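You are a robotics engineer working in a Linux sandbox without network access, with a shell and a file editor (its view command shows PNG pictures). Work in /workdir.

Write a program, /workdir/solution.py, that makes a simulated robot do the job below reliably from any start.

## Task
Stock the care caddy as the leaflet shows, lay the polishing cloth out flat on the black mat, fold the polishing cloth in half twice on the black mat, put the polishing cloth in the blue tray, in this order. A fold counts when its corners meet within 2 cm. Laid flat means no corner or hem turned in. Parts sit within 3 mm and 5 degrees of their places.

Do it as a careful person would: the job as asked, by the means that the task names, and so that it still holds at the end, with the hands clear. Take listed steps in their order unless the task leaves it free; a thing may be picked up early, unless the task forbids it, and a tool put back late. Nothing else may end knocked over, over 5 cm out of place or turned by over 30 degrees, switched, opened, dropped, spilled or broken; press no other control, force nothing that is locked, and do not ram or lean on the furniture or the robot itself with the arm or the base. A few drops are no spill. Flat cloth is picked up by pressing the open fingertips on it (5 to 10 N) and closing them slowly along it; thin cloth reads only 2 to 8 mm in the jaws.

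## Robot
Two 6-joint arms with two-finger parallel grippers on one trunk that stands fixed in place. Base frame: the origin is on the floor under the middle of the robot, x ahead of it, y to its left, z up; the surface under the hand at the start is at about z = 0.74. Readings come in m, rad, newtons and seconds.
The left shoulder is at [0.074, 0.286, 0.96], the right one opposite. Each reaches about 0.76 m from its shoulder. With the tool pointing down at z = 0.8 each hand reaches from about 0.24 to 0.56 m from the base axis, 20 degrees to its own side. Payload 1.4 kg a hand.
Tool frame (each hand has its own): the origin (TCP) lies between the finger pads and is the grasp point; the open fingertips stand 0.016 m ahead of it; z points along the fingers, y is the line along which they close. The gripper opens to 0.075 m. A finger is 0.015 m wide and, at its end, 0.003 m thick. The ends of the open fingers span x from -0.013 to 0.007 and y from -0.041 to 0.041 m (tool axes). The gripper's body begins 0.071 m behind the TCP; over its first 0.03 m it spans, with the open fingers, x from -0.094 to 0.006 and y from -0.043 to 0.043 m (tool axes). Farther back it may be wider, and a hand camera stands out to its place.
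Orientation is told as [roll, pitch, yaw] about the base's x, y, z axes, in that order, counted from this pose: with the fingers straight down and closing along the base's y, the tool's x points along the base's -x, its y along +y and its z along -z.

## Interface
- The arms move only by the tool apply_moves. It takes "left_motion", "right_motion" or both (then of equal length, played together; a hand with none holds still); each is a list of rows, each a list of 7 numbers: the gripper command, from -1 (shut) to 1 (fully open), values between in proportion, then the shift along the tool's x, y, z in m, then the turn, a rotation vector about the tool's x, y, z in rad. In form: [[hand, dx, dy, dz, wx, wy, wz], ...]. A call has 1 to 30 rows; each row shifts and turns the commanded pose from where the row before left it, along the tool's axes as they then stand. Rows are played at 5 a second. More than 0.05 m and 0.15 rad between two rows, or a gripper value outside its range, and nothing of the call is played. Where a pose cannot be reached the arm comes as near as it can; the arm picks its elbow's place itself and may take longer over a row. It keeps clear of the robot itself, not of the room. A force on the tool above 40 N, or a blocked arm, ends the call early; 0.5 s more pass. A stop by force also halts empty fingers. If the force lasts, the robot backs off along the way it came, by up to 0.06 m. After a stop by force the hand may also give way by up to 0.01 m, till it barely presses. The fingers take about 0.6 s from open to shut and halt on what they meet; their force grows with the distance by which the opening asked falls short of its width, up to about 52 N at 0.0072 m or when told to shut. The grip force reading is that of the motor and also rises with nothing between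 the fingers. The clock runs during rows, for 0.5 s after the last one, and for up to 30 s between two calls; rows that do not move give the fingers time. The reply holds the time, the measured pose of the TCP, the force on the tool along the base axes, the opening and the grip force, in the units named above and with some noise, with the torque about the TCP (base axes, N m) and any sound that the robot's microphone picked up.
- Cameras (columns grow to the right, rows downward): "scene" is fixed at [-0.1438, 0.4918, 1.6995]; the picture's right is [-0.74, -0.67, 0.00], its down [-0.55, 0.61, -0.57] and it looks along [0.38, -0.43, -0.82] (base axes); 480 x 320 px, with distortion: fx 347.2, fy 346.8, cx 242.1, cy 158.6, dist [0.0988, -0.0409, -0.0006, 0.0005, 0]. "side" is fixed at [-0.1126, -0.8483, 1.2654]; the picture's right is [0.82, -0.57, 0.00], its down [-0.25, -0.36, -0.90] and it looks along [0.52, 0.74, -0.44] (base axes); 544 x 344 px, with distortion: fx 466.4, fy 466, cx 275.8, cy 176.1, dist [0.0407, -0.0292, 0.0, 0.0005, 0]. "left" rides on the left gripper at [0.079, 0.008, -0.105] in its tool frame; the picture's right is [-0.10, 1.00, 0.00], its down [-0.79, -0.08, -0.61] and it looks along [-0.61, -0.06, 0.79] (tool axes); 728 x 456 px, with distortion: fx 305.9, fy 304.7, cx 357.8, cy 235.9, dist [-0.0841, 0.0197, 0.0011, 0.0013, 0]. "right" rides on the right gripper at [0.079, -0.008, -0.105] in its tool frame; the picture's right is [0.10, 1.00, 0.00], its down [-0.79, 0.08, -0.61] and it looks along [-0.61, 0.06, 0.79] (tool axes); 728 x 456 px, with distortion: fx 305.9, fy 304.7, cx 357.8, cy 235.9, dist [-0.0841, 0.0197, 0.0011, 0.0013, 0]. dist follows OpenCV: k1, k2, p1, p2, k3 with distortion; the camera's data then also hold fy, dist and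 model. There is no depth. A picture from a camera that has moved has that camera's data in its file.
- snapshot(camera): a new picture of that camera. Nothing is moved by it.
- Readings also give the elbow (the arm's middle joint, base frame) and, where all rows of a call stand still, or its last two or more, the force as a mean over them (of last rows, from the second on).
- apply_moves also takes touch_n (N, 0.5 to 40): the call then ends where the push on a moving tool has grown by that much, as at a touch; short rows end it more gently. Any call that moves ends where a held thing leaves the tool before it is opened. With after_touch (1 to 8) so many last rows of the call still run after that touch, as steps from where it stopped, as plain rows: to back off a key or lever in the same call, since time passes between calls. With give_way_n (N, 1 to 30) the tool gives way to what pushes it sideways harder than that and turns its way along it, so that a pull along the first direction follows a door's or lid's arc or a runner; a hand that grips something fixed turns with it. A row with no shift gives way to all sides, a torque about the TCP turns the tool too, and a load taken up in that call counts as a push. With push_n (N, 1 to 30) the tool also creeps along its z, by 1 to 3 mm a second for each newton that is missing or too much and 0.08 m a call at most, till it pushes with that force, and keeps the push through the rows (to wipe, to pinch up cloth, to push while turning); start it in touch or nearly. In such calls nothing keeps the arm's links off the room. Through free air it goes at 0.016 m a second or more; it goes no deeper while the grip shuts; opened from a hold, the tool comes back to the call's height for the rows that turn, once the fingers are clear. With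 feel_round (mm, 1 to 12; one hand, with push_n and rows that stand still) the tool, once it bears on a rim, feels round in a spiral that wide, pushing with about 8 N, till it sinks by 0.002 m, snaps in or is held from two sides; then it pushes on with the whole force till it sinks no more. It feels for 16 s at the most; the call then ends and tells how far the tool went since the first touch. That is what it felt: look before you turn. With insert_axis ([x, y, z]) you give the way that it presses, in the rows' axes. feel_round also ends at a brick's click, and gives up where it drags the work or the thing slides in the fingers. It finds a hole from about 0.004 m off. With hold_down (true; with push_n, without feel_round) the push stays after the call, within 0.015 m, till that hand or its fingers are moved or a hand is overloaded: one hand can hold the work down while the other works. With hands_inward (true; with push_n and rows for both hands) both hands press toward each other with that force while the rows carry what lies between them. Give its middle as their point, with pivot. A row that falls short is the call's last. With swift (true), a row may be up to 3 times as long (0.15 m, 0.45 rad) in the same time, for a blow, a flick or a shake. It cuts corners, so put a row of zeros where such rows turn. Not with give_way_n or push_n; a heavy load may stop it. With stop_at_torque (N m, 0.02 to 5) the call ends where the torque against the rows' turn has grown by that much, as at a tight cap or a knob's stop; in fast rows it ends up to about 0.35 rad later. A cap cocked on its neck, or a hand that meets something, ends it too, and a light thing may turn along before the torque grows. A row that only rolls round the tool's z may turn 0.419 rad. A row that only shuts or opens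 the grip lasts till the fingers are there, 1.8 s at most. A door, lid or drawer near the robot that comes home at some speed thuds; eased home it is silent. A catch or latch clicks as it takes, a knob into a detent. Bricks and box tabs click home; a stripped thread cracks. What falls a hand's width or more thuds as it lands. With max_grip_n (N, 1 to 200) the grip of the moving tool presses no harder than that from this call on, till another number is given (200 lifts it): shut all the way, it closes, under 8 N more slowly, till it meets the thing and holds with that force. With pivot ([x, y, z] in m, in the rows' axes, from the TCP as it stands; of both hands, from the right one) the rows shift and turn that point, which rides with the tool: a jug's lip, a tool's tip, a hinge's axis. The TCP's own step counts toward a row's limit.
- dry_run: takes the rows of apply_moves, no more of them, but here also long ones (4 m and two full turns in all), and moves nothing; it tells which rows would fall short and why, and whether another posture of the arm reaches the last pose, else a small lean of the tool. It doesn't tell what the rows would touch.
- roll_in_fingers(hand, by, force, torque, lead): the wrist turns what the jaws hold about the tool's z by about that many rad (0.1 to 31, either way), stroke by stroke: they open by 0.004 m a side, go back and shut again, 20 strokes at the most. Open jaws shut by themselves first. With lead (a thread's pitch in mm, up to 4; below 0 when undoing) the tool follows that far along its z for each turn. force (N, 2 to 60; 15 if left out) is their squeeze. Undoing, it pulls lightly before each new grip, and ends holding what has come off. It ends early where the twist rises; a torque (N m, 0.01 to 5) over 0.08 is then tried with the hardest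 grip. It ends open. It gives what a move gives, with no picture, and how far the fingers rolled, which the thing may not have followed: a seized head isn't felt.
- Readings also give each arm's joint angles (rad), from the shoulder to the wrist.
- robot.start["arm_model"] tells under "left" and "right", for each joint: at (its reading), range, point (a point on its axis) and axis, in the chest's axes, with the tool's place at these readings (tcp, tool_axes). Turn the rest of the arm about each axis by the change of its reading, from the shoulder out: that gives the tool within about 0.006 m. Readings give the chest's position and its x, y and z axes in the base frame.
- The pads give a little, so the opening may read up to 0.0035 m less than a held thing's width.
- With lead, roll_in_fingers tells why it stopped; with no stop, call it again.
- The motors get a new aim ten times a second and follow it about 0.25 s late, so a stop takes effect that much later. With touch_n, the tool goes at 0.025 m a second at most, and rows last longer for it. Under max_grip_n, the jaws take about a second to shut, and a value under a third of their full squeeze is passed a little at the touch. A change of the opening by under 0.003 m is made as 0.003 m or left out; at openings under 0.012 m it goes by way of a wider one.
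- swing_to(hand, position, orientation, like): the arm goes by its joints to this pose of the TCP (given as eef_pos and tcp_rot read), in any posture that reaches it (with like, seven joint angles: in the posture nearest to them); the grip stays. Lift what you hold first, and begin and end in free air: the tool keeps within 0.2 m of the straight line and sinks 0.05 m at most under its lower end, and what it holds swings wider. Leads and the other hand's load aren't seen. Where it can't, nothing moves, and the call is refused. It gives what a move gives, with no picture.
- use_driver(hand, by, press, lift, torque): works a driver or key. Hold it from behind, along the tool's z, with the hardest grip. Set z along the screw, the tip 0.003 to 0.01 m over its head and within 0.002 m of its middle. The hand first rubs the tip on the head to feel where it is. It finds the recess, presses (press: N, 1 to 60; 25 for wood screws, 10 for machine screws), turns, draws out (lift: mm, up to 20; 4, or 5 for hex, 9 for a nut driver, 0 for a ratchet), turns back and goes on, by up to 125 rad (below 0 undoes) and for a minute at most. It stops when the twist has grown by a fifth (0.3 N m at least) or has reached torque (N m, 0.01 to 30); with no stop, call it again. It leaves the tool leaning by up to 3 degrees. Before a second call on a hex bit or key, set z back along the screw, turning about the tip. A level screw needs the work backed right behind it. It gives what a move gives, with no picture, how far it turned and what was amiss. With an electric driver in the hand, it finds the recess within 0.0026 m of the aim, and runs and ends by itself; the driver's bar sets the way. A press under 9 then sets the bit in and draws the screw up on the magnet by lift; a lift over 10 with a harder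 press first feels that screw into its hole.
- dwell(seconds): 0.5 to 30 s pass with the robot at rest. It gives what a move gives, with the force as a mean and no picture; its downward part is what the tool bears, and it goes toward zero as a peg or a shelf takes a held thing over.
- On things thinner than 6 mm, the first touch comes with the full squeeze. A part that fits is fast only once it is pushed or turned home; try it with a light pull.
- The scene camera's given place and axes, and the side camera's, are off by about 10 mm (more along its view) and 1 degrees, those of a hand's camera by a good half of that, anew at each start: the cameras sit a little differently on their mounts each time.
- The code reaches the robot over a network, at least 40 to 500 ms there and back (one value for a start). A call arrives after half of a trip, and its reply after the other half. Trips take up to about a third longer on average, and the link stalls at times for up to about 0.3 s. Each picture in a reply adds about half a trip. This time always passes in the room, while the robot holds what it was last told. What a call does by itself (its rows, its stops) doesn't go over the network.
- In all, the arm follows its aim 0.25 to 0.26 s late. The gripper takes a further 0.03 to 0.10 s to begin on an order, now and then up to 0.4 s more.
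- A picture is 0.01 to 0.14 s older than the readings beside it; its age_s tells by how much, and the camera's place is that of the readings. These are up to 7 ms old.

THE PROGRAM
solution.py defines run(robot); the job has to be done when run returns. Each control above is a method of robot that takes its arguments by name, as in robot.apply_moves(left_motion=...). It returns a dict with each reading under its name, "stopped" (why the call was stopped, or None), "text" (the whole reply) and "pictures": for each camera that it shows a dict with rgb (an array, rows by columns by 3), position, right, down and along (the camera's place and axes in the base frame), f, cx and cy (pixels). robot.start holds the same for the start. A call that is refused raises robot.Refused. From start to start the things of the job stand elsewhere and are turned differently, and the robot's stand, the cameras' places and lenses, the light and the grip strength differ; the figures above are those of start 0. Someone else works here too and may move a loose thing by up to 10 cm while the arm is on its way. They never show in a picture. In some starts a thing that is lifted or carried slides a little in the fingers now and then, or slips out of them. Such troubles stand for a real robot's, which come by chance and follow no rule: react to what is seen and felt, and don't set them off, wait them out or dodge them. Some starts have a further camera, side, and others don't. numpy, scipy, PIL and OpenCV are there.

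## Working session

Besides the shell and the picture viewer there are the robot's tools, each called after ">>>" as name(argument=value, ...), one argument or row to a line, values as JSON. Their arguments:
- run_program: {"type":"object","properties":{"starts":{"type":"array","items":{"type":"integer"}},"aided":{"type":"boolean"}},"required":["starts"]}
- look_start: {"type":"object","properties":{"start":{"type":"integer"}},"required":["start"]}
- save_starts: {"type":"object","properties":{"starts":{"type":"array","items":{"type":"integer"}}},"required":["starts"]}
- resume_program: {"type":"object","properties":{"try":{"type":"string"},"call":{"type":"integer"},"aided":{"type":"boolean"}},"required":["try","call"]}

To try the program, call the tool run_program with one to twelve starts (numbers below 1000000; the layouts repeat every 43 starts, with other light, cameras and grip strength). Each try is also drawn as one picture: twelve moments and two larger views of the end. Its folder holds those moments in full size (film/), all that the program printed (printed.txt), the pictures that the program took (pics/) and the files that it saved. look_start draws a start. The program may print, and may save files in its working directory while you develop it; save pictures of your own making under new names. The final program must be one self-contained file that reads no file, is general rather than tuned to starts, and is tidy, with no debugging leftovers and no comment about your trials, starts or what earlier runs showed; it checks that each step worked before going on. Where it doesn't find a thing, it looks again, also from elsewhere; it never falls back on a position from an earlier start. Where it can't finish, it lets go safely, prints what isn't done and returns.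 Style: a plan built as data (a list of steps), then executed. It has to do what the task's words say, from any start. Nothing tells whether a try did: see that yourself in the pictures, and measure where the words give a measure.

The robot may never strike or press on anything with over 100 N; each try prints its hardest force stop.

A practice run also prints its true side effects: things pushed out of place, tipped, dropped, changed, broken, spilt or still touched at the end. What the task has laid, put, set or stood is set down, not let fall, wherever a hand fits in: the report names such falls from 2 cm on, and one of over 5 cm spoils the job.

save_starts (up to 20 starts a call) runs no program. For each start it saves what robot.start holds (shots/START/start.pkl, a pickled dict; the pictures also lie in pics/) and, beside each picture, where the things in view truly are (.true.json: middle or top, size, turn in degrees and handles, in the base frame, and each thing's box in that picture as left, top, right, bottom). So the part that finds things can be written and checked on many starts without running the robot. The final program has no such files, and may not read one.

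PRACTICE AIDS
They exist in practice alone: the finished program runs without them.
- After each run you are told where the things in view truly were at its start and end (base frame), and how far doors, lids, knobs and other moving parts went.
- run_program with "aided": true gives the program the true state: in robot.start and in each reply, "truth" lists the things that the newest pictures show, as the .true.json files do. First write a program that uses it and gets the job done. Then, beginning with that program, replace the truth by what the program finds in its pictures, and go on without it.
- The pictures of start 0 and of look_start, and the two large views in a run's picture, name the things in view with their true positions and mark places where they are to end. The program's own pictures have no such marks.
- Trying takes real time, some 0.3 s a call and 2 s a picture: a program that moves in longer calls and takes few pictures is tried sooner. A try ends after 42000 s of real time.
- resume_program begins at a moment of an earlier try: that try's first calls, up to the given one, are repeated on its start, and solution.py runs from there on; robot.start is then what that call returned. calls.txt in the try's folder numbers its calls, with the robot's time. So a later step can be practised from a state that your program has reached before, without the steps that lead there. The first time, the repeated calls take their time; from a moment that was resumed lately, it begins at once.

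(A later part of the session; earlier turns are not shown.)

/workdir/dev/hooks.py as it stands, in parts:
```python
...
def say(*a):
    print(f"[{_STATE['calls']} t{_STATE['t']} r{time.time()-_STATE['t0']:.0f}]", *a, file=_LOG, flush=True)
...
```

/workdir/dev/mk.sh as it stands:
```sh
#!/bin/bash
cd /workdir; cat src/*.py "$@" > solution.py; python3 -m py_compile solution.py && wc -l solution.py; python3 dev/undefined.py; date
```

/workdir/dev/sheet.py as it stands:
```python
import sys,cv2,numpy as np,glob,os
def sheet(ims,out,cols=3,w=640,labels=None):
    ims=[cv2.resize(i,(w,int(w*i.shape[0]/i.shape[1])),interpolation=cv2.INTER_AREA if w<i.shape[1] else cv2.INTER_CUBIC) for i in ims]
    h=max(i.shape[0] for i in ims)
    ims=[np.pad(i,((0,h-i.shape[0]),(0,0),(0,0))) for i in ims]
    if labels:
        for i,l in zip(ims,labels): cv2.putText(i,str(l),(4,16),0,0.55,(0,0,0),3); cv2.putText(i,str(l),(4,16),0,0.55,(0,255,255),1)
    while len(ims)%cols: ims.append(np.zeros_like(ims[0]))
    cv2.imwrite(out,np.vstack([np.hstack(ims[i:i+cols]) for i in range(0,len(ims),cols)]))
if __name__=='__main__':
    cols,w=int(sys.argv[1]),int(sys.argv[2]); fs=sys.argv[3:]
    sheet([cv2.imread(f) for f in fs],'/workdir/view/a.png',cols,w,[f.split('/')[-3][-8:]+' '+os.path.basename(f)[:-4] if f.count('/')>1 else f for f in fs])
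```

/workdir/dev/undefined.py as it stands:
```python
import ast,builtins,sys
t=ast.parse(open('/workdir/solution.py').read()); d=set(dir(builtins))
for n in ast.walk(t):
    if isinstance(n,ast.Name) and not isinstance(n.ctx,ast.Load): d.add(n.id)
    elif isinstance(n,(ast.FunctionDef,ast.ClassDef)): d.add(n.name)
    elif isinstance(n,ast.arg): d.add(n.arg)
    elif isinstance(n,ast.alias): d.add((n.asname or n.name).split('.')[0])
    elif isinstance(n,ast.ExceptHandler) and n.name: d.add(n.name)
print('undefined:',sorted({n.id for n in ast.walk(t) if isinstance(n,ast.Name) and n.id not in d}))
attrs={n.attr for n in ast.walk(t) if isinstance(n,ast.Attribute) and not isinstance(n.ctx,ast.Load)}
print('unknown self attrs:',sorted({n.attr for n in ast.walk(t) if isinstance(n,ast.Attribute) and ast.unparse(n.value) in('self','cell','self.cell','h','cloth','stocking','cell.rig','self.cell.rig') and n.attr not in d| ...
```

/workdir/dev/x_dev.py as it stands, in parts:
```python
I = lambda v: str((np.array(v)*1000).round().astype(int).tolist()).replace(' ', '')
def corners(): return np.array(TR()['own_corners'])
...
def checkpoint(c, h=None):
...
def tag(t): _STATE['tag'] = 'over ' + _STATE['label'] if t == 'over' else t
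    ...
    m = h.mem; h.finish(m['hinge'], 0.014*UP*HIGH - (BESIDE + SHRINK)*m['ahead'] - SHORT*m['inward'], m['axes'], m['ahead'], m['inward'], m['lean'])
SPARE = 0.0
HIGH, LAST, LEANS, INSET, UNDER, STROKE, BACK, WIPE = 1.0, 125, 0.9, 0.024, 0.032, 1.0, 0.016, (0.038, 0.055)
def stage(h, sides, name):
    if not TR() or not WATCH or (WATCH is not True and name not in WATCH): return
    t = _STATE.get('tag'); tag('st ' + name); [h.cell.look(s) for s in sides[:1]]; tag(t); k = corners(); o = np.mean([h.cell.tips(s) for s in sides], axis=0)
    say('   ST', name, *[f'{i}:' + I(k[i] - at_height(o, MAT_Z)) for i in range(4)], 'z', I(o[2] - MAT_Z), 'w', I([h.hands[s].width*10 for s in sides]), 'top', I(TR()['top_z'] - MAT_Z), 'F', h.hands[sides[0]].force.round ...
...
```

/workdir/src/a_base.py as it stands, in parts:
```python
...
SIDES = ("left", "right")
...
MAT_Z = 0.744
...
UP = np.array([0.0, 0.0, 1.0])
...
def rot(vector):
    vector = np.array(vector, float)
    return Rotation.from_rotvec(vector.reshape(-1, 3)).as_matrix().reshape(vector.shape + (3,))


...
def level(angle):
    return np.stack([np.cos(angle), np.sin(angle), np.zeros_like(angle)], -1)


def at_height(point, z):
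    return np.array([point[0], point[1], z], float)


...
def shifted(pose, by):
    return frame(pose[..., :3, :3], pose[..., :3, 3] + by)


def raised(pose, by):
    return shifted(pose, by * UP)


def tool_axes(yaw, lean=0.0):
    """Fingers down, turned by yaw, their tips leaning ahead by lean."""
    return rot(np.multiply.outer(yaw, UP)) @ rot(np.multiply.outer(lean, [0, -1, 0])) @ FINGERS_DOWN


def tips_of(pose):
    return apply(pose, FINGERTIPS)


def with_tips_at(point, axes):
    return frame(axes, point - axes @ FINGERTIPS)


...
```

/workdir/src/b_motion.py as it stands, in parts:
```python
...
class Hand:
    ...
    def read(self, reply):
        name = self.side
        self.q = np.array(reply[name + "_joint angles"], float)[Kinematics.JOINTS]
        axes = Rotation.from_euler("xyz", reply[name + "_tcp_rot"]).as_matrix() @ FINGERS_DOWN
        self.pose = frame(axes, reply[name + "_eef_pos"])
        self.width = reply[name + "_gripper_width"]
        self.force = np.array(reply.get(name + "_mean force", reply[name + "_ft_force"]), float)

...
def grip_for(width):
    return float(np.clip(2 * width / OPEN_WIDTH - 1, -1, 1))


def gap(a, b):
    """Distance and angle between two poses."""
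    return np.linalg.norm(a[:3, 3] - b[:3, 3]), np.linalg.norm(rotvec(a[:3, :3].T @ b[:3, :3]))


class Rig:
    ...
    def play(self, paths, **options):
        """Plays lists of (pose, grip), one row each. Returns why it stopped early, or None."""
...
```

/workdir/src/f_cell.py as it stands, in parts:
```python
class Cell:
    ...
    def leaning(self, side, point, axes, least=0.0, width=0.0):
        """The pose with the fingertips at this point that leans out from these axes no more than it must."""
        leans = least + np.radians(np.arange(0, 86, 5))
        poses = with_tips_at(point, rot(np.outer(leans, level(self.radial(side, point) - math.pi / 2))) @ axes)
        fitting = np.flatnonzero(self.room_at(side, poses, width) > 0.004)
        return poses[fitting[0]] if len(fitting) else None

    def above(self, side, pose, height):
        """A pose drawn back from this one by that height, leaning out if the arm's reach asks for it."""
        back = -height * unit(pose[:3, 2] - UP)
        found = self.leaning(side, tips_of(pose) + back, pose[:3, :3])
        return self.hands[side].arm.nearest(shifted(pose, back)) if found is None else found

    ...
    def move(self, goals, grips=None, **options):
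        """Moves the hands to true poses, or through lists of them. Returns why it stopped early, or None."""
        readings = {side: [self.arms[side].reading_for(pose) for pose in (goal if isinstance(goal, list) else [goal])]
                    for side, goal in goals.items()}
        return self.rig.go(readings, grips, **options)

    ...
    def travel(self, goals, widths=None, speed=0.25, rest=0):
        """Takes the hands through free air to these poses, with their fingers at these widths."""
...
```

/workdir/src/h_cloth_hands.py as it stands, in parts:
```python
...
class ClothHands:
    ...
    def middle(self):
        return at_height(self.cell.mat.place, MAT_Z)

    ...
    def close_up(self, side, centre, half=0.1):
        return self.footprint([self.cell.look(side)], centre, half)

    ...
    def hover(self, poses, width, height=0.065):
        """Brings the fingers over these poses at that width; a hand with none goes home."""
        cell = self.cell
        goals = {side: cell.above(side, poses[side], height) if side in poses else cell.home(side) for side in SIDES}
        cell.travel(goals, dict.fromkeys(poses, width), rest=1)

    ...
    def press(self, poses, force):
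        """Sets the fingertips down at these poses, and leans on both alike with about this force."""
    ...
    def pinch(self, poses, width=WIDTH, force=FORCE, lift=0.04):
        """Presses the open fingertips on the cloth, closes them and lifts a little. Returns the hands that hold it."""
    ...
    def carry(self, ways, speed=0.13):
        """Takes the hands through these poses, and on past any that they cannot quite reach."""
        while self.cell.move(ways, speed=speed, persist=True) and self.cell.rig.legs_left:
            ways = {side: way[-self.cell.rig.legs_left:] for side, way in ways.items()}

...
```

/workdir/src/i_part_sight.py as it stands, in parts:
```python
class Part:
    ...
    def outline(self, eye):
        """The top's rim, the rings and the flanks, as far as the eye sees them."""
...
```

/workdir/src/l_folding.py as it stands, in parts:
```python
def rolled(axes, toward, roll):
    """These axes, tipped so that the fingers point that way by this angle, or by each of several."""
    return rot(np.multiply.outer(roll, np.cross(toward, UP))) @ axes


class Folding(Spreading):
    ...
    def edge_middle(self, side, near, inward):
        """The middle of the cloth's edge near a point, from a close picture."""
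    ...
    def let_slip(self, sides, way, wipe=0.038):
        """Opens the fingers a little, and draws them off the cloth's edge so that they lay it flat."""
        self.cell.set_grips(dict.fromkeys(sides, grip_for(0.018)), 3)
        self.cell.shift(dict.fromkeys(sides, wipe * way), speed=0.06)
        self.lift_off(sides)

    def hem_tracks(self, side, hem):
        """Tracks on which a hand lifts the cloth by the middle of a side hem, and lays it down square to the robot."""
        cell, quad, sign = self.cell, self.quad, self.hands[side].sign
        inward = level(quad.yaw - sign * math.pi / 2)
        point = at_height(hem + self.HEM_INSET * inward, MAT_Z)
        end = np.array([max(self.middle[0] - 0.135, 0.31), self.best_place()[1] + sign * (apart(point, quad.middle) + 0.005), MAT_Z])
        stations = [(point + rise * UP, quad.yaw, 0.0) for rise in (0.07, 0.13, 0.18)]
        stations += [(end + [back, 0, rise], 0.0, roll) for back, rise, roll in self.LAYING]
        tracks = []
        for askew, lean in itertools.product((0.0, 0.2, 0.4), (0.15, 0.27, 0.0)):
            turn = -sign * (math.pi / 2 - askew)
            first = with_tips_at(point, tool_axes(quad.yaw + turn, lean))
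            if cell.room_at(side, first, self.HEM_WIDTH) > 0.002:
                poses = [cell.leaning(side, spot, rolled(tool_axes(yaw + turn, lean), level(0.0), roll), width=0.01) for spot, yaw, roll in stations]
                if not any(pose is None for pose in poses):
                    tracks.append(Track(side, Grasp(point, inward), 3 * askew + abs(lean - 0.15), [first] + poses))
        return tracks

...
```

```bash
cd /workdir; cut -c1-260 runs/152_start5/log.txt; cat dev/st.py
```

```text
[126 t233.6 r1057] STATE Sr open 0.99 area 0.0809 sides [286,286,279,281] fill 0.969 dent 3 yaw -1 off [7,-1] miss [-1,3,1,2] blunt [3,4,3,2] true [-13,7,9,-6] z [1,1,1,1]
[138 t257.7 r1151]    ST pinched 0:[-139,-148,1] 1:[-140,138,1] 2:[111,137,1] 3:[110,-150,2] z 19 w [21,20] top 29 F [-0. -0. -1.]
[140 t265.0 r1204]    ST lay9 0:[112,-147,7] 1:[118,138,1] 2:[107,139,2] 3:[111,-148,9] z 11 w [21,20] top 22 F [-0. -2.  0.]
[146 t273.8 r1235] STATE Fr open 0.51 area 0.0425 sides [146,290,144,290] fill 0.990 dent 1 yaw -0 box [147,292] mat 1 MEET {21:10,30:2} z [7,1,2,9] xy [[54,-148],[61,137],[51,138],[54,-148]]
[148 t279.9 r1245]    edge -5 ends [-163,73]
[155 t289.6 r1280]    ST pressed 0:[1,-144,7] 1:[10,139,1] 2:[0,140,2] 3:[0,-145,9] z 5 w [482] top 14 F [-1.  2.  4.]
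[158 t294.4 r1308]    ST lifted 0:[30,-129,6] 1:[23,124,1] 2:[15,126,1] 3:[31,-127,8] z 38 w [36] top 48 F [ 1. -1. -1.]
[164 t304.5 r1343] STATE Fr open 0.49 area 0.0400 sides [173,161,171,364] fill 0.901 dent 93 yaw 4 box [151,293] mat 1 MEET {21:6,30:2} z [6,1,2,8] xy [[71,-133],[59,133],[53,136],[71,-133]]
[166 t310.7 r1350]    edge -1 ends [-197,71]
[172 t319.2 r1392]    ST pressed 0:[19,-184,6] 1:[8,82,1] 2:[1,84,2] 3:[19,-184,8] z 4 w [477] top 17 F [-1.  2.  7.]
[175 t324.2 r1420]    ST lifted 0:[48,-182,6] 1:[24,60,20] 2:[12,76,28] 3:[49,-179,7] z 39 w [43] top 56 F [ 1. -1. -1.]
[181 t334.3 r1455] STATE Fr open 0.49 area 0.0396 sides [148,275,128,292] fill 0.916 dent 6 yaw 6 box [149,291] mat 1 MEET {21:12,30:2} z [7,1,2,9] xy [[74,-133],[54,133],[42,137],[75,-133]]
[183 t340.5 r1462]    edge -2 ends [-112,68]
[189 t349.1 r1498]    ST pressed 0:[20,-100,7] 1:[1,176,1] 2:[-12,180,2] 3:[21,-100,9] z 6 w [400] top 17 F [-1.  2.  8.]
[192 t353.9 r1526]    ST lifted 0:[46,-92,8] 1:[27,168,1] 2:[15,172,2] 3:[46,-71,8] z 38 w [20] top 46 F [-0.  1. -0.]
[198 t364.0 r1563] STATE Fr open 0.49 area 0.0402 sides [148,272,134,292] fill 0.920 dent 4 yaw 5 box [150,290] mat 1 MEET {21:12,30:16} z [11,1,2,12] xy [[68,-133],[56,134],[44,136],[69,-117]]
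[198 t364.0 r1563] END
"""st.py run_start ... : stage views and the last top view, one row a run"""
from lib import *
ims=[];labs=[];C=0
for r in sys.argv[1:]:
    vs=sorted(views(f'runs/{r}',''),key=lambda v:int(v.name.split('_')[0])); n=len(ims)
    for v in vs:
        if str(v.tag).startswith('st') and v.tag[3:] not in os.environ.get('X','').split():
            ims.append(marked(v)[::-1,::-1][:,136:592].copy()); labs.append(f"{r[:3]} {v.tag}")
    g=[v for v in vs if str(v.tag).startswith('over')]; g=[v for v in g if v.tag==g[-1].tag][-2:]
    ims.append(drawtop(g,g[-1].truth['polishing cloth']['centre'],float(os.environ.get('H',0.13)),tips=False)); labs.append(r); C=max(C,len(ims)-n)
show(ims,int(os.environ.get('C',C)),int(os.environ.get('W',240)),labs)
```

```bash
cd /workdir; X="pinched lay9" C=5 W=300 H=0.17 ./py dev/st.py 152_start5
```

```text
(no output)
```

View /workdir/view/a.png

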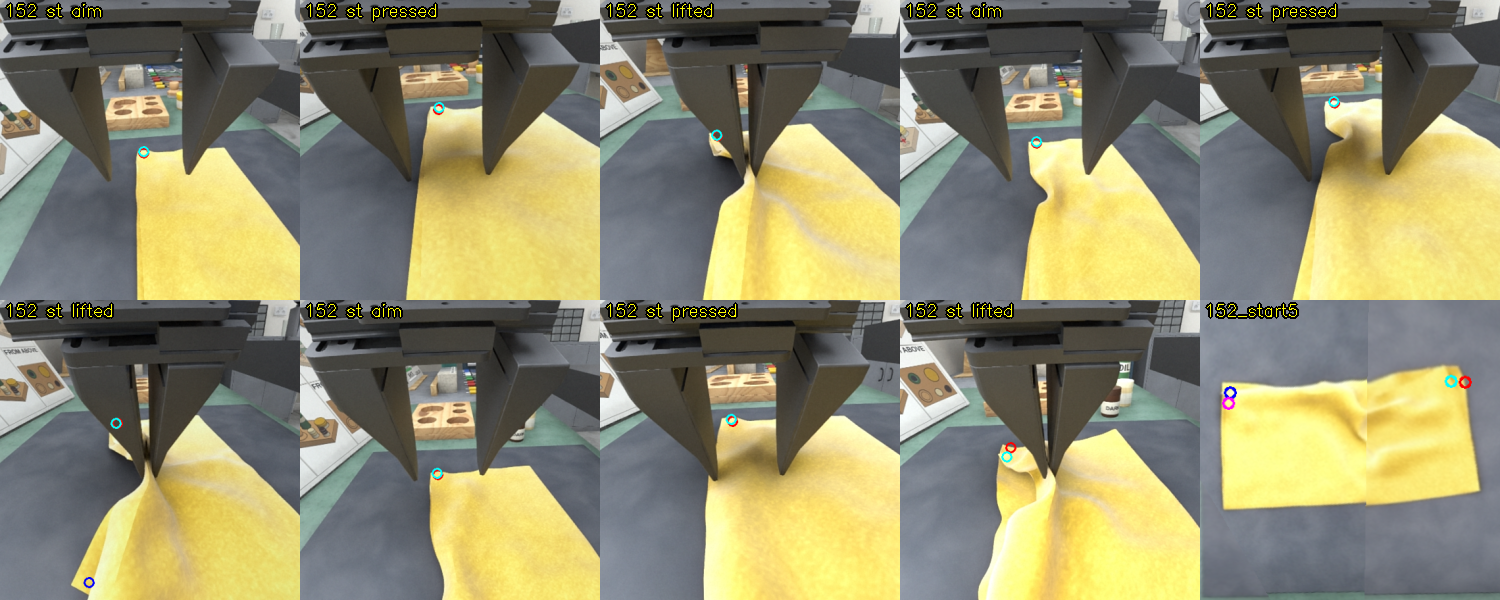

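```bash
cd /workdir; python3 - <<'E'
p='src/l_folding.py'; s=open(p).read()
s=s.replace("max(self.middle[0] - 0.135, 0.31)","max(self.middle[0] - 0.135, XE)")
open(p,'w').write(s)
p='dev/x_dev.py'; s=open(p).read()
s=s.replace("SPARE = 0.0\n","SPARE, XE = 0.005, 0.335\n")
open(p,'w').write(s)
E
cat >> dev/x_a.py <<'E'
def sweep(h, ll=30, W=46, out=6, F=7.0, keep=1.0):
    cell, quad, R = h.cell, h.quad, math.radians; W, out = W/1000, out/1000
    ahead, left = level(quad.yaw), level(quad.yaw + math.pi/2)
    far = at_height(quad.corners[1:3].mean(axis=0), MAT_Z)
    h.hover({'left': with_tips_at(far - 0.03*ahead, rolled(tool_axes(quad.yaw), -left, R(ll)))}, W, 0.11)
    tag('st measure'); new = h.edge_middle('left', far, -ahead); say('   middle', I(new - far)); far = new
    axes = tool_axes(quad.yaw - math.pi/2, R(ll))
    cell.travel({'left': cell.above('left', with_tips_at(far - (W/2 - out)*ahead, axes), 0.06)}, rest=1)
    tag('st aim'); cloth = h.close_up('left', far, 0.2); tag('do')
    off = cloth.outline[cloth.free] - far; sel = (np.abs(off @ left) < 0.03) & (np.abs(off @ ahead) < 0.04)
    far = far + np.median(off[sel] @ ahead)*ahead; say('   edge', I(np.median(off[sel] @ ahead)), 'ends', I([(off @ left).min(), (off @ left).max()]))
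    pose = with_tips_at(far - (W/2 - out)*ahead, axes)
    h.press({'left': pose}, F)
    g0 = h.hands['left'].goal
    cell.rig.play({'left': [(shifted(g0, -keep*(W - w)/2*ahead), grip_for(w)) for w in np.linspace(W, 0.006, 7)[1:]] + [(shifted(g0, -keep*W/2*ahead), -1.0)]})
    cell.move({'left': raised(shifted(pose, -(keep*W/2 - 0.01)*ahead), 0.015)}, {'left': -1.0}, speed=0.1, persist=True); stage(h, ['left'], 'lifted')
    return axes
def nearp(h, ry=0, rl=35, W=38, inset=17):
    cell, quad, R = h.cell, h.quad, math.radians; W, inset = W/1000, inset/1000
    ahead = level(quad.yaw); near = at_height(quad.corners[[0, 3]].mean(axis=0), MAT_Z); axes = tool_axes(quad.yaw + R(ry), R(rl))
    cell.travel({'right': with_tips_at(near + inset*ahead + 0.09*UP, axes)}, {'right': W}, rest=1)
    tag('st near'); new = h.edge_middle('right', near, ahead); say('   middle', I(new - near)); tag('do')
    h.pinch({'right': with_tips_at(new + inset*ahead, axes)}, W, 7.0, 0.018); stage(h, ['right'], 'pinched')
    return axes
def lay2(h, back=0.19, end=0.16, rolls=(0.3, 0.3), apartness=0.0, stops=(3,)):
    cell = h.cell; P = {s: cell.pose(s) for s in SIDES}; T = {s: tips_of(P[s]) for s in SIDES}; Y = level(math.pi/2)
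    T['left'] = T['left'] + apartness*level(0.0); say('   hands', I(T['left'] - T['right']))
    ye = h.middle[1] + end; dy = ye - T['right'][1]; ways = {}
    for s, roll in zip(SIDES, rolls):
        st = [(at_height(T[s], MAT_Z + z), 0) for z in (0.07, 0.13, 0.175)]
        st += [(at_height(T[s] + (dy - min(b, back))*Y, MAT_Z + z), r*roll/0.7) for b, z, r in h.LAYING]
        ways[s] = [cell.leaning(s, p, rolled(P[s][:3, :3], -Y, r), width=0.01) for p, r in st]
        say('   ', s, [None if p is None else round(math.degrees(gap(p, P[s])[1])) for p in ways[s]])
    for a, b in itertools.pairwise([0, *stops, 9]): h.carry({s: w[a:b] for s, w in ways.items()}); stage(h, ['right'], f'lay{b}')
    h.let_slip(SIDES, Y)
E
echo "153 118_start5 123 look();knob(WATCH=False);h.fold_once();knob(WATCH=True);look('F');sweep(h);nearp(h);checkpoint(c,h);lay2(h,stops=(3,6));look('G')" >> dev/resume.txt; dev/mk.sh dev/hooks.py dev/x_dev.py dev/x_a.py
```

```text
2961 solution.py
undefined: []
unknown self attrs: ['__dict__']
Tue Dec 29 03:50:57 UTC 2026
```

>>> resume_program(
  try="118_start5",
  call=123,
  aided=true,
)

```text
start 5: the program ran to its end; ended at 303 s after 37 calls; force stops 0; side effects: ck cloth is still touched; picture: runs/153_start5/film.png
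truly, at the start (base frame, m): floor oil bottle middle [0.219, -0.456, 0.79], turned -174.0 degrees; beeswax jar middle [0.288, -0.432, 0.76], turned 9.0 degrees; felt buffer middle [0.3, -0.551, 0.764], turned -9.0 degrees; light stain pot middle [0.24, -0.352, 0.763], turned -49.0 degrees; dark stain pot middle [0.279, -0.297, 0.763], turned -172.0 degrees; polishing cloth middle [0.47, 0.301, 0.76], its own corners [[0.431, 0.285, 0.741], [0.487, 0.192, 0.741], [0.421, 0.252, 0.747], [0.538, 0.385, 0.743]], 22% lying open; black mat top [0.353, -0.07, 0.744], turned -90.0 degrees; tray top [0.283, 0.285, 0.744], turned -92.0 degrees; care caddy middle [0.423, -0.395, 0.753], turned -90.0 degrees; blue tray middle [0.283, 0.285, 0.75], turned -92.0 degrees; leaflet middle [0.679, -0.193, 0.873], turned -100.0 degrees
truly, at the end (base frame, m): floor oil bottle middle [0.219, -0.456, 0.79], turned -174.0 degrees; beeswax jar middle [0.288, -0.432, 0.76], turned 9.0 degrees; felt buffer middle [0.3, -0.551, 0.764], turned -9.0 degrees; light stain pot middle [0.24, -0.352, 0.763], turned -49.0 degrees; dark stain pot middle [0.279, -0.297, 0.763], turned -172.0 degrees; polishing cloth middle [0.258, 0.342, 0.905], its own corners [[0.246, 0.39, 0.859], [0.258, 0.398, 0.897], [0.243, 0.395, 0.905], [0.249, 0.398, 0.87]], 15% lying open; black mat top [0.353, -0.07, 0.744], turned -90.0 degrees; tray top [0.283, 0.285, 0.744], turned -92.0 degrees; blue tray middle [0.283, 0.285, 0.75], turned -92.0 degrees; shipping label middle [0.323, 0.555, 0.815], turned -90.0 degrees; label feeder middle [0.349, 0.555, 0.777], turned -90.0 degrees; care caddy middle [0.423, -0.395, 0.753], turned -90.0 degrees; leaflet middle [0.679, -0.193, 0.873], turned -100.0 degrees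; red tape gun middle [0.357, 0.684, 0.769], turned 2.0 degrees
```

```bash
cd /workdir; cut -c1-260 runs/153_start5/log.txt; C=5 W=300 H=0.14 ./py dev/st.py 153_start5
```

```text
[126 t233.7 r8] STATE Sr open 0.99 area 0.0807 sides [286,285,279,281] fill 0.972 dent 3 yaw -1 off [7,-1] miss [0,3,1,2] blunt [3,4,2,2] true [-13,6,9,-6] z [1,1,1,1]
[146 t270.2 r148] STATE Fr open 0.52 area 0.0424 sides [146,290,144,291] fill 0.986 dent 1 yaw -0 box [147,292] mat 1 MEET {21:9,30:2} z [7,1,3,9] xy [[53,-148],[63,137],[54,137],[52,-149]]
[148 t276.4 r157]    middle [-1,0,0]
[150 t281.4 r165]    edge -4 ends [-168,78]
[157 t292.0 r231]    ST lifted 0:[21,-141,5] 1:[25,127,1] 2:[18,129,2] 3:[21,-140,7] z 13 w [50] top 25 F [-0.  0. -0.]
[160 t302.0 r289] ERROR File "solution.py", line 2867, in first_step | File "solution.py", line 2948, in nearp | File "solution.py", line 2496, in edge_middle
[160 t302.0 r289] END
```

View /workdir/view/a.png

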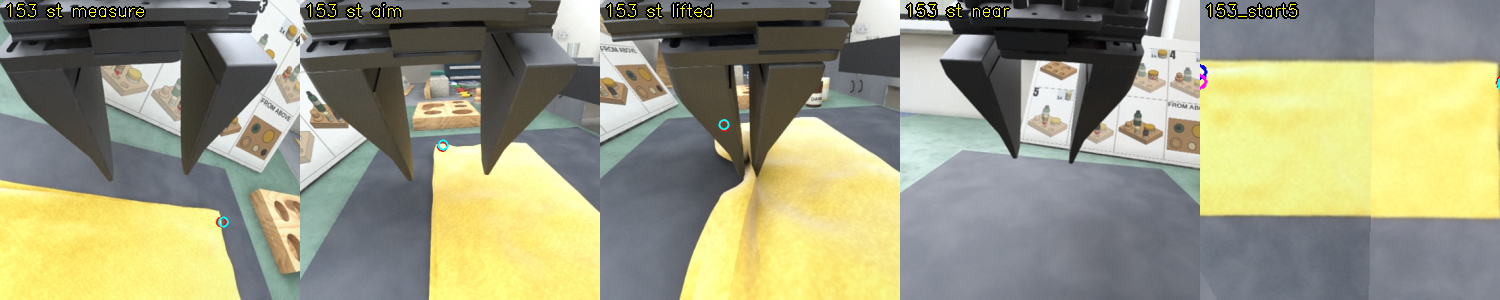

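```bash
cd /workdir; python3 - <<'E'
p='dev/x_a.py'; s=open(p).read()
s=s.replace("""    cell.travel({'right': with_tips_at(near + inset*ahead + 0.09*UP, axes)}, {'right': W}, rest=1)
""","""    cell.move({'right': [with_tips_at(near + inset*ahead + d, axes) for d in ([0, -0.14, 0.14], [0, 0, 0.065])]}, {'right': grip_for(W)}, rest=1, by_joints=True)
""")
s=s.replace("stage(h, ['left'], 'lifted')\n    return axes","stage(h, ['left'], 'lifted')\n    h.mem = {}; checkpoint(cell, h); say('CK'); return axes")
open(p,'w').write(s)
E
echo "154 153_start5 146 look('F');sweep(h,ll=35);nearp(h);checkpoint(c,h);lay2(h,stops=(3,6));look('G')" >> dev/resume.txt; dev/mk.sh dev/hooks.py dev/x_dev.py dev/x_a.py
```

```text
2961 solution.py
undefined: []
unknown self attrs: ['__dict__']
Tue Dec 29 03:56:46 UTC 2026
```

>>> resume_program(
  try="153_start5",
  call=146,
  aided=true,
)

```text
start 5: the program ran to its end; ended at 321 s after 27 calls; force stops 0; side effects: ck cloth is still touched; picture: runs/154_start5/film.png
truly, at the start (base frame, m): floor oil bottle middle [0.219, -0.456, 0.79], turned -174.0 degrees; beeswax jar middle [0.288, -0.432, 0.76], turned 9.0 degrees; felt buffer middle [0.3, -0.551, 0.764], turned -9.0 degrees; light stain pot middle [0.24, -0.352, 0.763], turned -49.0 degrees; dark stain pot middle [0.279, -0.297, 0.763], turned -172.0 degrees; polishing cloth middle [0.47, 0.301, 0.76], its own corners [[0.431, 0.285, 0.741], [0.487, 0.192, 0.741], [0.421, 0.252, 0.747], [0.538, 0.385, 0.743]], 22% lying open; black mat top [0.353, -0.07, 0.744], turned -90.0 degrees; tray top [0.283, 0.285, 0.744], turned -92.0 degrees; care caddy middle [0.423, -0.395, 0.753], turned -90.0 degrees; blue tray middle [0.283, 0.285, 0.75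], turned -92.0 degrees; leaflet middle [0.679, -0.193, 0.873], turned -100.0 degrees
truly, at the end (base frame, m): floor oil bottle middle [0.219, -0.456, 0.79], turned -174.0 degrees; beeswax jar middle [0.288, -0.432, 0.76], turned 9.0 degrees; felt buffer middle [0.3, -0.551, 0.764], turned -9.0 degrees; light stain pot middle [0.24, -0.352, 0.763], turned -49.0 degrees; dark stain pot middle [0.279, -0.297, 0.763], turned -172.0 degrees; polishing cloth middle [0.376, -0.054, 0.749], its own corners [[0.435, -0.194, 0.75], [0.438, 0.084, 0.745], [0.433, 0.084, 0.746], [0.439, -0.186, 0.751]], 46% lying open; black mat top [0.353, -0.07, 0.744], turned -90.0 degrees; tray top [0.283, 0.285, 0.744], turned -92.0 degrees; leaflet middle [0.679, -0.193, 0.873], turned -100.0 degrees; blue tray middle [0.283, 0.285, 0.75], turned -92.0 degrees; care caddy middle [0.423, -0.395, 0.753], turned -90.0 degrees
```

```bash
cd /workdir; cut -c1-260 runs/154_start5/log.txt; C=5 W=300 H=0.14 ./py dev/st.py 154_start5
```

```text
[149 t273.8 r156] STATE Fr open 0.52 area 0.0424 sides [146,290,143,290] fill 0.985 dent 1 yaw -0 box [147,292] mat 1 MEET {21:9,30:2} z [7,1,3,9] xy [[53,-148],[63,137],[54,137],[52,-149]]
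[151 t279.9 r164]    middle [0,-1,0]
[153 t285.0 r172]    edge -5 ends [-170,75]
[163 t299.1 r238]    ST lifted 0:[22,-148,8] 1:[37,130,1] 2:[32,128,3] 3:[26,-136,8] z 10 w [20] top 20 F [-0. -0. -1.]
[163 t299.1 r238] CK
[165 t304.0 r263]    middle [9,3,0]
[173 t320.5 r404]    ST pinched 0:[92,-148,6] 1:[95,130,1] 2:[90,130,2] 3:[96,-140,7] z 13 w [29] top 22 F [ 2.  0. -0.]
[173 t320.5 r404]    hands [91,-2,1]
[173 t320.5 r404]     left [0, 0, 0, 9, 17, 17, 15, 12, 10]
[173 t320.5 r404]     right [None, 0, 0, 9, 17, 17, None, None, None]
[173 t320.5 r404] ERROR File "solution.py", line 2867, in first_step | File "solution.py", line 2960, in lay2 | File "solution.py", line 1549, in carry | File "solution.py", line 1033, in move | File "solution.py", line 811, in reading_for | File "solution.py"
[173 t320.5 r404] END
```

View /workdir/view/a.png

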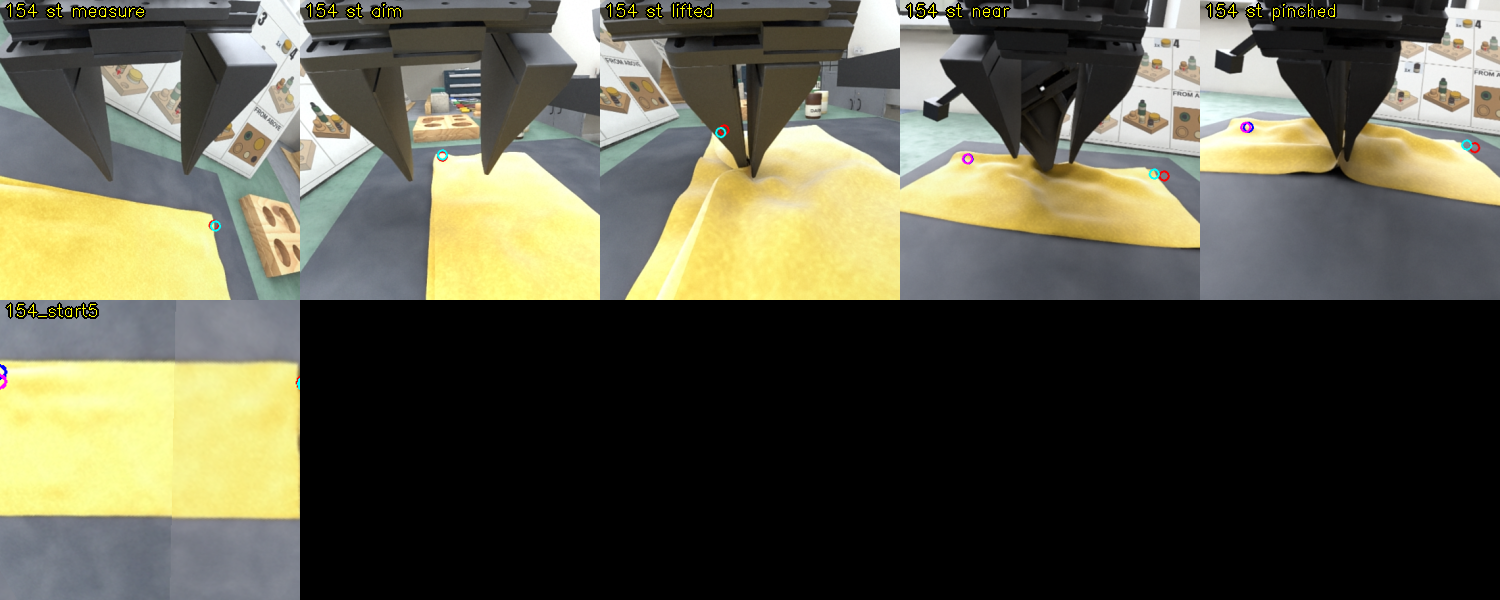

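```bash
cd /workdir; for r in 152_start5:149:158 152_start5:167:175 153_start5:150:157 154_start5:153:163; do IFS=: read d a b <<< $r; echo $d; awk -v a=$a -v b=$b '$1>=a && $1<=b' runs/$d/calls.log | cut -d'|' -f1; done; sed -n 100,106p src/e_calibration.py; sed -n 1,60p src/e_calibration.py
```

```text
152_start5
149 282.9 go l tips [417,-44,7] aim [9,14,79] F [0.6,0.5,-0.2] w 48.0 tilt -3 
150 284.1 trim l tips [420,-44,10] aim [-7,2,-9] F [-1.5,1.7,0.4] w 48.0 tilt -0 
151 285.3 trim l tips [419,-46,10] aim [3,2,-3] F [1.7,-0.4,0.3] w 48.0 tilt -0 
152 286.9 go l tips [419,-47,6] aim [-2,2,5] F [-1.1,1.3,3.7] w 48.0 tilt 2 
153 288.2 go l tips [420,-47,5] aim [-6,5,-12] F [-1.0,2.2,6.1] w 48.0 tilt 2 
154 289.6 go l tips [422,-49,5] aim [-3,5,-17] F [-1.2,2.3,4.5] w 48.2 tilt 5 
156 292.7 far1 l tips [413,-55,7] aim [10,8,-16] F [2.7,-0.2,4.9] w 3.6 tilt 56 
157 294.4 go l tips [395,-44,38] aim [-2,-1,-45] F [1.2,-0.7,-0.6] w 3.6 tilt -3 
152_start5
167 313.7 go l tips [397,9,10] aim [-1,22,71] F [-0.3,0.4,0.4] w 47.6 tilt -4 
168 314.8 trim l tips [399,10,9] aim [-7,1,-5] F [0.2,0.1,-0.1] w 47.6 tilt -4 
169 316.4 go l tips [400,9,5] aim [1,0,3] F [0.0,1.2,7.1] w 47.6 tilt 4 
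170 317.8 go l tips [400,9,5] aim [-5,4,-11] F [-1.0,1.3,0.3] w 47.6 tilt 0 
171 319.2 go l tips [403,6,4] aim [-3,3,-6] F [-1.4,1.6,7.1] w 47.7 tilt 7 
173 322.4 far1 l tips [395,-1,5] aim [0,13,-22] F [1.6,0.7,6.7] w 4.3 tilt 57 
174 324.2 go l tips [377,7,39] aim [-4,0,-49] F [1.2,-1.2,-1.2] w 4.3 tilt 3 
153_start5
151 283.9 go l tips [445,-46,10] aim [1,16,41] F [0.1,0.4,1.0] w 46.1 tilt -7 
152 285.5 go l tips [445,-46,5] aim [-5,2,-4] F [-0.4,1.4,5.5] w 46.1 tilt -5 
153 286.9 go l tips [446,-47,5] aim [-5,2,-13] F [0.2,1.0,5.0] w 46.1 tilt -3 
154 288.3 go l tips [447,-48,5] aim [-7,4,-16] F [-0.6,0.1,4.3] w 46.1 tilt 3 
155 290.6 sweep l tips [441,-54,6] aim [0,9,-21] F [3.3,-0.8,4.5] w 5.0 tilt 54 
156 292.0 go l tips [433,-44,13] aim [-12,-2,-18] F [-0.2,0.0,-0.3] w 5.0 tilt 0 
154_start5
154 287.5 go l tips [443,-46,10] aim [4,18,39] F [-0.1,-0.3,0.9] w 46.1 tilt -2 
155 288.7 trim l tips [446,-45,7] aim [-7,1,-5] F [-1.0,0.9,0.5] w 46.1 tilt -7 
156 289.9 trim l tips [442,-45,7] aim [5,2,-1] F [2.0,-0.5,0.1] w 46.1 tilt -16 
157 291.0 trim l tips [448,-47,12] aim [-10,4,-4] F [-0.4,-0.3,-0.3] w 46.1 tilt -3 
158 292.6 go l tips [449,-49,6] aim [-3,4,1] F [0.1,-0.3,1.8] w 46.1 tilt 8 
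159 294.0 go l tips [452,-54,6] aim [-10,12,-13] F [-2.9,1.2,3.2] w 46.1 tilt 7 
160 295.3 go l tips [455,-58,6] aim [-6,10,-18] F [-1.2,2.5,6.0] w 46.1 tilt 14 
161 297.7 sweep l tips [447,-62,6] aim [3,14,-26] F [1.7,0.6,5.9] w 2.0 tilt 59 
162 299.1 go l tips [432,-48,10] aim [-12,1,-28] F [-0.3,-0.2,-0.9] w 2.0 tilt -13 
        spread = np.r_[ArmModel.SPREAD, ArmModel.SPREAD, np.full(places.size, 0.1)]
        x = fit(lambda x: 4 * misses(x), guess, spread * 1.0, scale=2.0, rounds=3)
        for side in SIDES:
            self.arms[side].errors = x[first[side]:][:size]
        for landmark, place in zip(landmarks, places + x[2 * size:].reshape(-1, 3)):
            landmark.place = place
        return misses(x) * 2


class ArmModel:
    """Where a hand and its camera truly are: joint offsets, sag and the camera's seat, learnt from pictures."""

    SPREAD = np.array([0.02, 0.04, 0.05, 0.05, 0.04, 0.05, 0.0015, 0.0015, 0.002] + [0.0005] * 3 + [0.01] * 3)
    USUAL_SAG = np.array([0.001, 0.0015, 0.004])
    PLAY = np.array([0.0015] * 3 + [0.004] * 3)

    def __init__(self, hand, first_view):
        self.hand, self.arm = hand, hand.arm
        self.told_mount = inverse(self.arm.first) @ first_view.told
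        self.finger_mount = find_mount([first_view], self.told_mount)
        self.errors = np.zeros(len(self.SPREAD))

    def loads(self, q):
        """Weight's torque on the shoulder, the elbow and the wrist."""
        tool, points, axes = self.arm.chain(q)
        masses = [(1.2, (points[1] + points[2]) / 2), (1.0, (points[2] + points[3]) / 2),
                  (0.4, points[4]), (0.9, (points[5] + tool[:3, 3]) / 2)]
        return np.array([sum(axes[j] @ np.cross(at - points[j], [0, 0, -9.81 * mass]) for mass, at in masses[j - 1:])
                         for j in (1, 2, 3)])

    def bend(self, loads, errors):
        return errors[:6] + np.r_[0, (self.USUAL_SAG + errors[6:9]) * loads, 0, 0]

    def mount(self, errors=None):
        tips = frame(np.eye(3), FINGER_TIP[0])
        return tips @ nudge((self.errors if errors is None else errors)[9:]) @ inverse(tips) @ self.finger_mount

    def true_pose(self, read, q):
        return self.arm.forward(q + self.bend(self.loads(q), self.errors)) @ inverse(self.arm.forward(q)) @ read

    def now(self):
        return self.true_pose(self.hand.pose, self.hand.q)

    def reading_for(self, pose):
        """The pose to command so that the hand truly stands at this one."""
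        q = self.arm.solve(pose, self.arm.range[2, 0])
        return self.arm.nearest(self.arm.forward(q - self.bend(self.loads(q), self.errors)))

    def allows(self, q):
        return self.arm.allows(q - self.errors[:6], 0.06)

    def settle(self, view):
        """Gives a picture of this hand's camera its best known pose."""
        view.tool = self.true_pose(view.read, view.q)
        view.mount = self.mount()
        view.pose = view.tool @ view.mount

    def adopt(self, view):
        view.side, view.q, view.opening = self.hand.side, self.hand.q.copy(), self.hand.width
        view.read = view.told @ inverse(self.told_mount)
        view.hidden = gripper_mask(view, self.finger_mount, view.opening)
        self.settle(view)
        return view


class Calibration:
    """Both arms' errors and the landmarks' places, fitted to all sightings so far."""
```

```bash
cd /workdir; sed -n 1,40p dev/lib.py; cat > dev/off.py <<'E'
"""off.py RUN...: signed offsets (bottom less top, x and y) of the corner pairs after each first fold"""
from lib import *
for r in sys.argv[1:]:
  for d in sorted(glob.glob(f'runs/{r}_start*')):
    if not os.path.isdir(d): continue
    fs=sorted(glob.glob(d+'/ck/[0-9]*.pkl'),key=lambda f:int(os.path.basename(f)[:-4])); prev=None
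    for f in fs:
        t=pickle.load(open(f,'rb'))['truth'].get('polishing cloth')
        if not t: continue
        k=np.array(t['own_corners'])
        if prev is not None and prev[1]>0.93 and 0.45<t['lies_open']<0.56:
            p=prev[0]; o=np.argsort(p[:,0]); near=sorted(o[:2],key=lambda i:-p[i,1]); far=sorted(o[2:],key=lambda i:-p[i,1])
            print(os.path.basename(d),os.path.basename(f),*[f"{s} {((k[a]-k[b])*1000).round().astype(int)} z{round((k[a,2]-0.744)*1000)}" for s,a,b in zip('LR',near,far)])
        prev=(k,t['lies_open'])
E
./py dev/off.py 150 151
```

```text
import sys,pickle,glob,json,os
_ns={}
for f in sorted(glob.glob('/workdir/src/*.py')): exec(compile(open(f).read(),f,'exec'),globals())
sys.path.insert(0,'/workdir/dev')
from sheet import sheet
np.set_printoptions(precision=4,suppress=True,linewidth=160)
def start(s): return pickle.load(open(f'/workdir/shots/{s}/start.pkl','rb'))
def truth(s):
    th={}
    for f in glob.glob(f'/workdir/shots/{s}/pics/*.true.json'):
        for t in json.load(open(f))['things']: th[t['name']]=t
    return th
STARTS=sorted(int(x) for x in os.listdir('/workdir/shots'))
def zoom(im,x0,y0,x1,y1,k=3,step=20,gain=1.0):
    c=cv2.resize(np.clip(im[y0:y1,x0:x1]*gain,0,255).astype(np.uint8),None,fx=k,fy=k,interpolation=cv2.INTER_CUBIC)
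    for x in range(-(-x0//step)*step,x1,step):
        X=int((x-x0+.5)*k); cv2.line(c,(X,0),(X,8),(0,0,255)); cv2.putText(c,str(x),(X-12,20),0,0.38,(0,0,255))
        for y in range(-(-y0//step)*step,y1,step): cv2.circle(c,(X,int((y-y0+.5)*k)),1,(0,0,255),-1)
    for y in range(-(-y0//step)*step,y1,step):
        Y=int((y-y0+.5)*k); cv2.putText(c,str(y),(0,Y+4),0,0.38,(0,0,255))
    return c
def load_view(f):
    d=pickle.load(open(f,'rb')); v=View.__new__(View); v.__dict__.update(d); v.images={}
    v.rgb=cv2.imdecode(d['png'],1); v.hidden=np.unpackbits(d['hid'])[:v.height*v.width].reshape(v.height,v.width)>0
    return v
def views(run,tag=None):
    vs=[load_view(f) for f in sorted(glob.glob(f'{run}/views/*.pkl'))]
    return [v for v in vs if tag is None or str(v.tag).startswith(tag)]
def marked(v):
    im=v.rgb[...,::-1].copy(); c=v.truth.get('polishing cloth')
    if c:
        for i,p in enumerate(v.project(np.array(c['own_corners']))):
            if np.isfinite(p).all() and abs(p).max()<3000: cv2.circle(im,tuple(np.round(p).astype(int)),7,[(0,0,255),(255,0,0),(255,0,255),(255,255,0)][i],2)
    return im
def ortho(vs,centre,half=0.27,z=MAT_Z+0.003,step=0.001):
    g=level_grid([*centre[:2],0],(half,half),step,z); acc=np.zeros(g.shape,np.float32); best=np.full(g.shape[:2],-9.0)
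    for v in vs:
        px=v.project(g); ok=sample((~v.hidden).astype(np.float32),px)>.99
        d=g-v.pose[:3,3]; sc=np.where(ok,-np.linalg.norm(d[...,:2],axis=2),-9); up=sc>best
        acc[up]=sample(v.rgb,px)[up]; best=np.maximum(best,sc)
151_start11 193.pkl L [-7 16  2] z4 R [18 20 -8] z7
151_start13 301.pkl L [-7  5 -2] z13 R [ 1 -5 -5] z1
151_start15 210.pkl L [-1  0 -2] z1 R [-2 -2 -3] z3
151_start17 211.pkl L [ 1  1 -1] z12 R [10 -7 -2] z1
151_start18 229.pkl L [  3   7 -13] z1 R [-1 -8 -2] z1
151_start19 141.pkl L [-3 -1 -3] z1 R [ 1  2 -1] z2
151_start2 220.pkl L [ 1 -1 -7] z1 R [-2  9 -4] z10
151_start20 186.pkl L [-4  0 -5] z15 R [2 3 0] z1
151_start21 197.pkl L [-1  1 -2] z3 R [ 2 -1 -8] z1
151_start22 155.pkl L [ 4 -2 -5] z3 R [ 1 -5 -9] z6
151_start22 357.pkl L [ 3  2 -2] z4 R [-2  0 -2] z5
151_start7 171.pkl L [-1 -4 -5] z1 R [-3  0 -2] z1
```

```bash
cd /workdir; python3 - <<'E'
p='dev/x_a.py'; s=open(p).read()
s=s.replace("def sweep(h, ll=30, W=46, out=6, F=7.0, keep=1.0):","def sweep(h, ll=30, W=46, out=5, F=7.0, keep=1.0, bias=0.035):")
s=s.replace("""    pose = with_tips_at(far - (W/2 - out)*ahead, axes)
    h.press({'left': pose}, F)
    g0 = h.hands['left'].goal
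    cell.rig.play({'left': [(shifted(g0, -keep*(W - w)/2*ahead)""","""    pose = with_tips_at(far - (W/2 - out)*ahead, axes)
    h.press({'left': with_tips_at(tips_of(pose), rot(bias*left) @ axes)}, F)
    g0 = h.hands['left'].goal
    cell.rig.play({'left': [(shifted(g0, -keep*(W - w)/2*ahead)""")
s=s.replace("ways[s] = [cell.leaning(s, p, rolled(P[s][:3, :3], -Y, r), width=0.01) for p, r in st]","ways[s] = [with_tips_at(p, rolled(P[s][:3, :3], -Y, r)) for p, r in st]\n        ways[s] = [p if (n := cell.leaning(s, tips_of(p), p[:3, :3], width=0.01)) is None else n for p in ways[s]]")
s=s.replace("def nearp(h, ry=0, rl=35","def nearp(h, ry=10, rl=32")
open(p,'w').write(s)
E
echo "155 153_start5 146 look('F');sweep(h,ll=32);nearp(h);checkpoint(c,h);lay2(h,stops=(3,6));look('G')" >> dev/resume.txt; dev/mk.sh dev/hooks.py dev/x_dev.py dev/x_a.py
```

```text
2962 solution.py
undefined: []
unknown self attrs: ['__dict__']
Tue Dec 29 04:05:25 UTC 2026
```

>>> resume_program(
  try="153_start5",
  call=146,
  aided=true,
)

```text
start 5: the program ran to its end; ended at 354 s after 43 calls; force stops 0; side effects: none; picture: runs/155_start5/film.png
truly, at the start (base frame, m): floor oil bottle middle [0.219, -0.456, 0.79], turned -174.0 degrees; beeswax jar middle [0.288, -0.432, 0.76], turned 9.0 degrees; felt buffer middle [0.3, -0.551, 0.764], turned -9.0 degrees; light stain pot middle [0.24, -0.352, 0.763], turned -49.0 degrees; dark stain pot middle [0.279, -0.297, 0.763], turned -172.0 degrees; polishing cloth middle [0.47, 0.301, 0.76], its own corners [[0.431, 0.285, 0.741], [0.487, 0.192, 0.741], [0.421, 0.252, 0.747], [0.538, 0.385, 0.743]], 22% lying open; black mat top [0.353, -0.07, 0.744], turned -90.0 degrees; tray top [0.283, 0.285,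 0.744], turned -92.0 degrees; care caddy middle [0.423, -0.395, 0.753], turned -90.0 degrees; blue tray middle [0.283, 0.285, 0.75], turned -92.0 degrees; leaflet middle [0.679, -0.193, 0.873], turned -100.0 degrees
truly, at the end (base frame, m): floor oil bottle middle [0.219, -0.456, 0.79], turned -174.0 degrees; beeswax jar middle [0.288, -0.432, 0.76], turned 9.0 degrees; felt buffer middle [0.3, -0.551, 0.764], turned -9.0 degrees; light stain pot middle [0.24, -0.352, 0.763], turned -49.0 degrees; dark stain pot middle [0.279, -0.297, 0.763], turned -172.0 degrees; polishing cloth middle [0.373, 0.054, 0.753], its own corners [[0.429, -0.039, 0.75], [0.439, 0.021, 0.745], [0.455, 0.035, 0.757], [0.431, -0.036, 0.751]], 28% lying open; black mat top [0.353, -0.07, 0.744], turned -90.0 degrees; tray top [0.283, 0.285, 0.744], turned -92.0 degrees; blue tray middle [0.283, 0.285, 0.75], turned -92.0 degrees; care caddy middle [0.423, -0.395, 0.753], turned -90.0 degrees
```

```bash
cd /workdir; cut -c1-260 runs/155_start5/log.txt; awk '$1>=153 && $1<=163' runs/155_start5/calls.log | cut -d'|' -f1; X="measure aim" C=4 W=300 H=0.14 ./py dev/st.py 155_start5
```

```text
[149 t273.8 r8] STATE Fr open 0.52 area 0.0424 sides [146,290,143,290] fill 0.986 dent 1 yaw -0 box [147,292] mat 1 MEET {21:9,30:2} z [7,1,3,9] xy [[53,-148],[63,137],[54,137],[52,-149]]
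[151 t280.0 r15]    middle [-1,0,0]
[153 t285.0 r22]    edge -4 ends [-168,79]
[163 t299.1 r117]    ST lifted 0:[22,-140,6] 1:[25,129,1] 2:[19,131,2] 3:[21,-139,7] z 10 w [38] top 25 F [ 1. -1. -1.]
[163 t299.1 r117] CK
[165 t304.0 r171]    middle [-3,7,0]
[175 t318.5 r273]    ST pinched 0:[88,-149,6] 1:[93,124,1] 2:[86,126,2] 3:[88,-148,7] z 20 w [18] top 25 F [2. 1. 0.]
[175 t318.5 r273]    hands [89,-8,-5]
[175 t318.5 r273]     left [0, 0, 0, 9, 17, 17, 15, 12, 10]
[175 t318.5 r273]     right [0, 0, 0, 9, 17, 17, 15, 12, 10]
[177 t321.9 r303]    ST lay3 0:[100,-58,57] 1:[109,3,75] 2:[113,49,82] 3:[104,-63,63] z 174 w [18] top 180 F [ 0. -1. -1.]
[179 t325.2 r329]    ST lay6 0:[111,-52,5] 1:[103,2,1] 2:[110,24,6] 3:[119,-56,13] z 112 w [18] top 119 F [-0. -1.  0.]
[181 t328.6 r354]    ST lay9 0:[85,-150,7] 1:[96,-86,1] 2:[111,-71,14] 3:[86,-148,8] z 18 w [18] top 31 F [-1. -2.  1.]
[189 t352.3 r437] STATE Gr open 0.28 area 0.0225 sides [159,171,130,150] fill 0.799 dent 26 yaw -8 box [162,173] mat 0 at [[-10,-34,6],[1,26,1],[17,40,13],[-8,-31,7]] MAX 79 xy 78
[189 t352.3 r437] END
154 287.6 go l tips [441,-43,8] aim [3,15,41] F [-1.0,1.2,1.4] w 46.1 tilt -42 
155 288.8 trim l tips [447,-46,11] aim [-11,4,-9] F [-2.2,1.0,0.0] w 46.1 tilt -38 
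156 289.9 trim l tips [443,-45,6] aim [2,-3,2] F [2.1,-1.0,0.3] w 46.1 tilt -38 
157 291.1 trim l tips [442,-45,9] aim [-1,-1,-1] F [0.0,0.8,-0.9] w 46.1 tilt -46 
158 292.6 go l tips [445,-47,6] aim [1,-1,11] F [0.2,-0.0,0.9] w 46.1 tilt -32 
159 294.0 go l tips [448,-50,5] aim [-8,7,-12] F [-2.7,2.0,4.6] w 46.1 tilt -33 
160 295.4 go l tips [449,-53,4] aim [-1,6,-17] F [-2.0,1.8,5.4] w 46.1 tilt -31 
161 297.8 sweep l tips [441,-59,6] aim [7,11,-24] F [2.7,0.3,4.9] w 3.9 tilt 27 
162 299.1 go l tips [429,-44,10] aim [-9,-2,-25] F [0.6,-0.6,-1.2] w 3.8 tilt -19 
```

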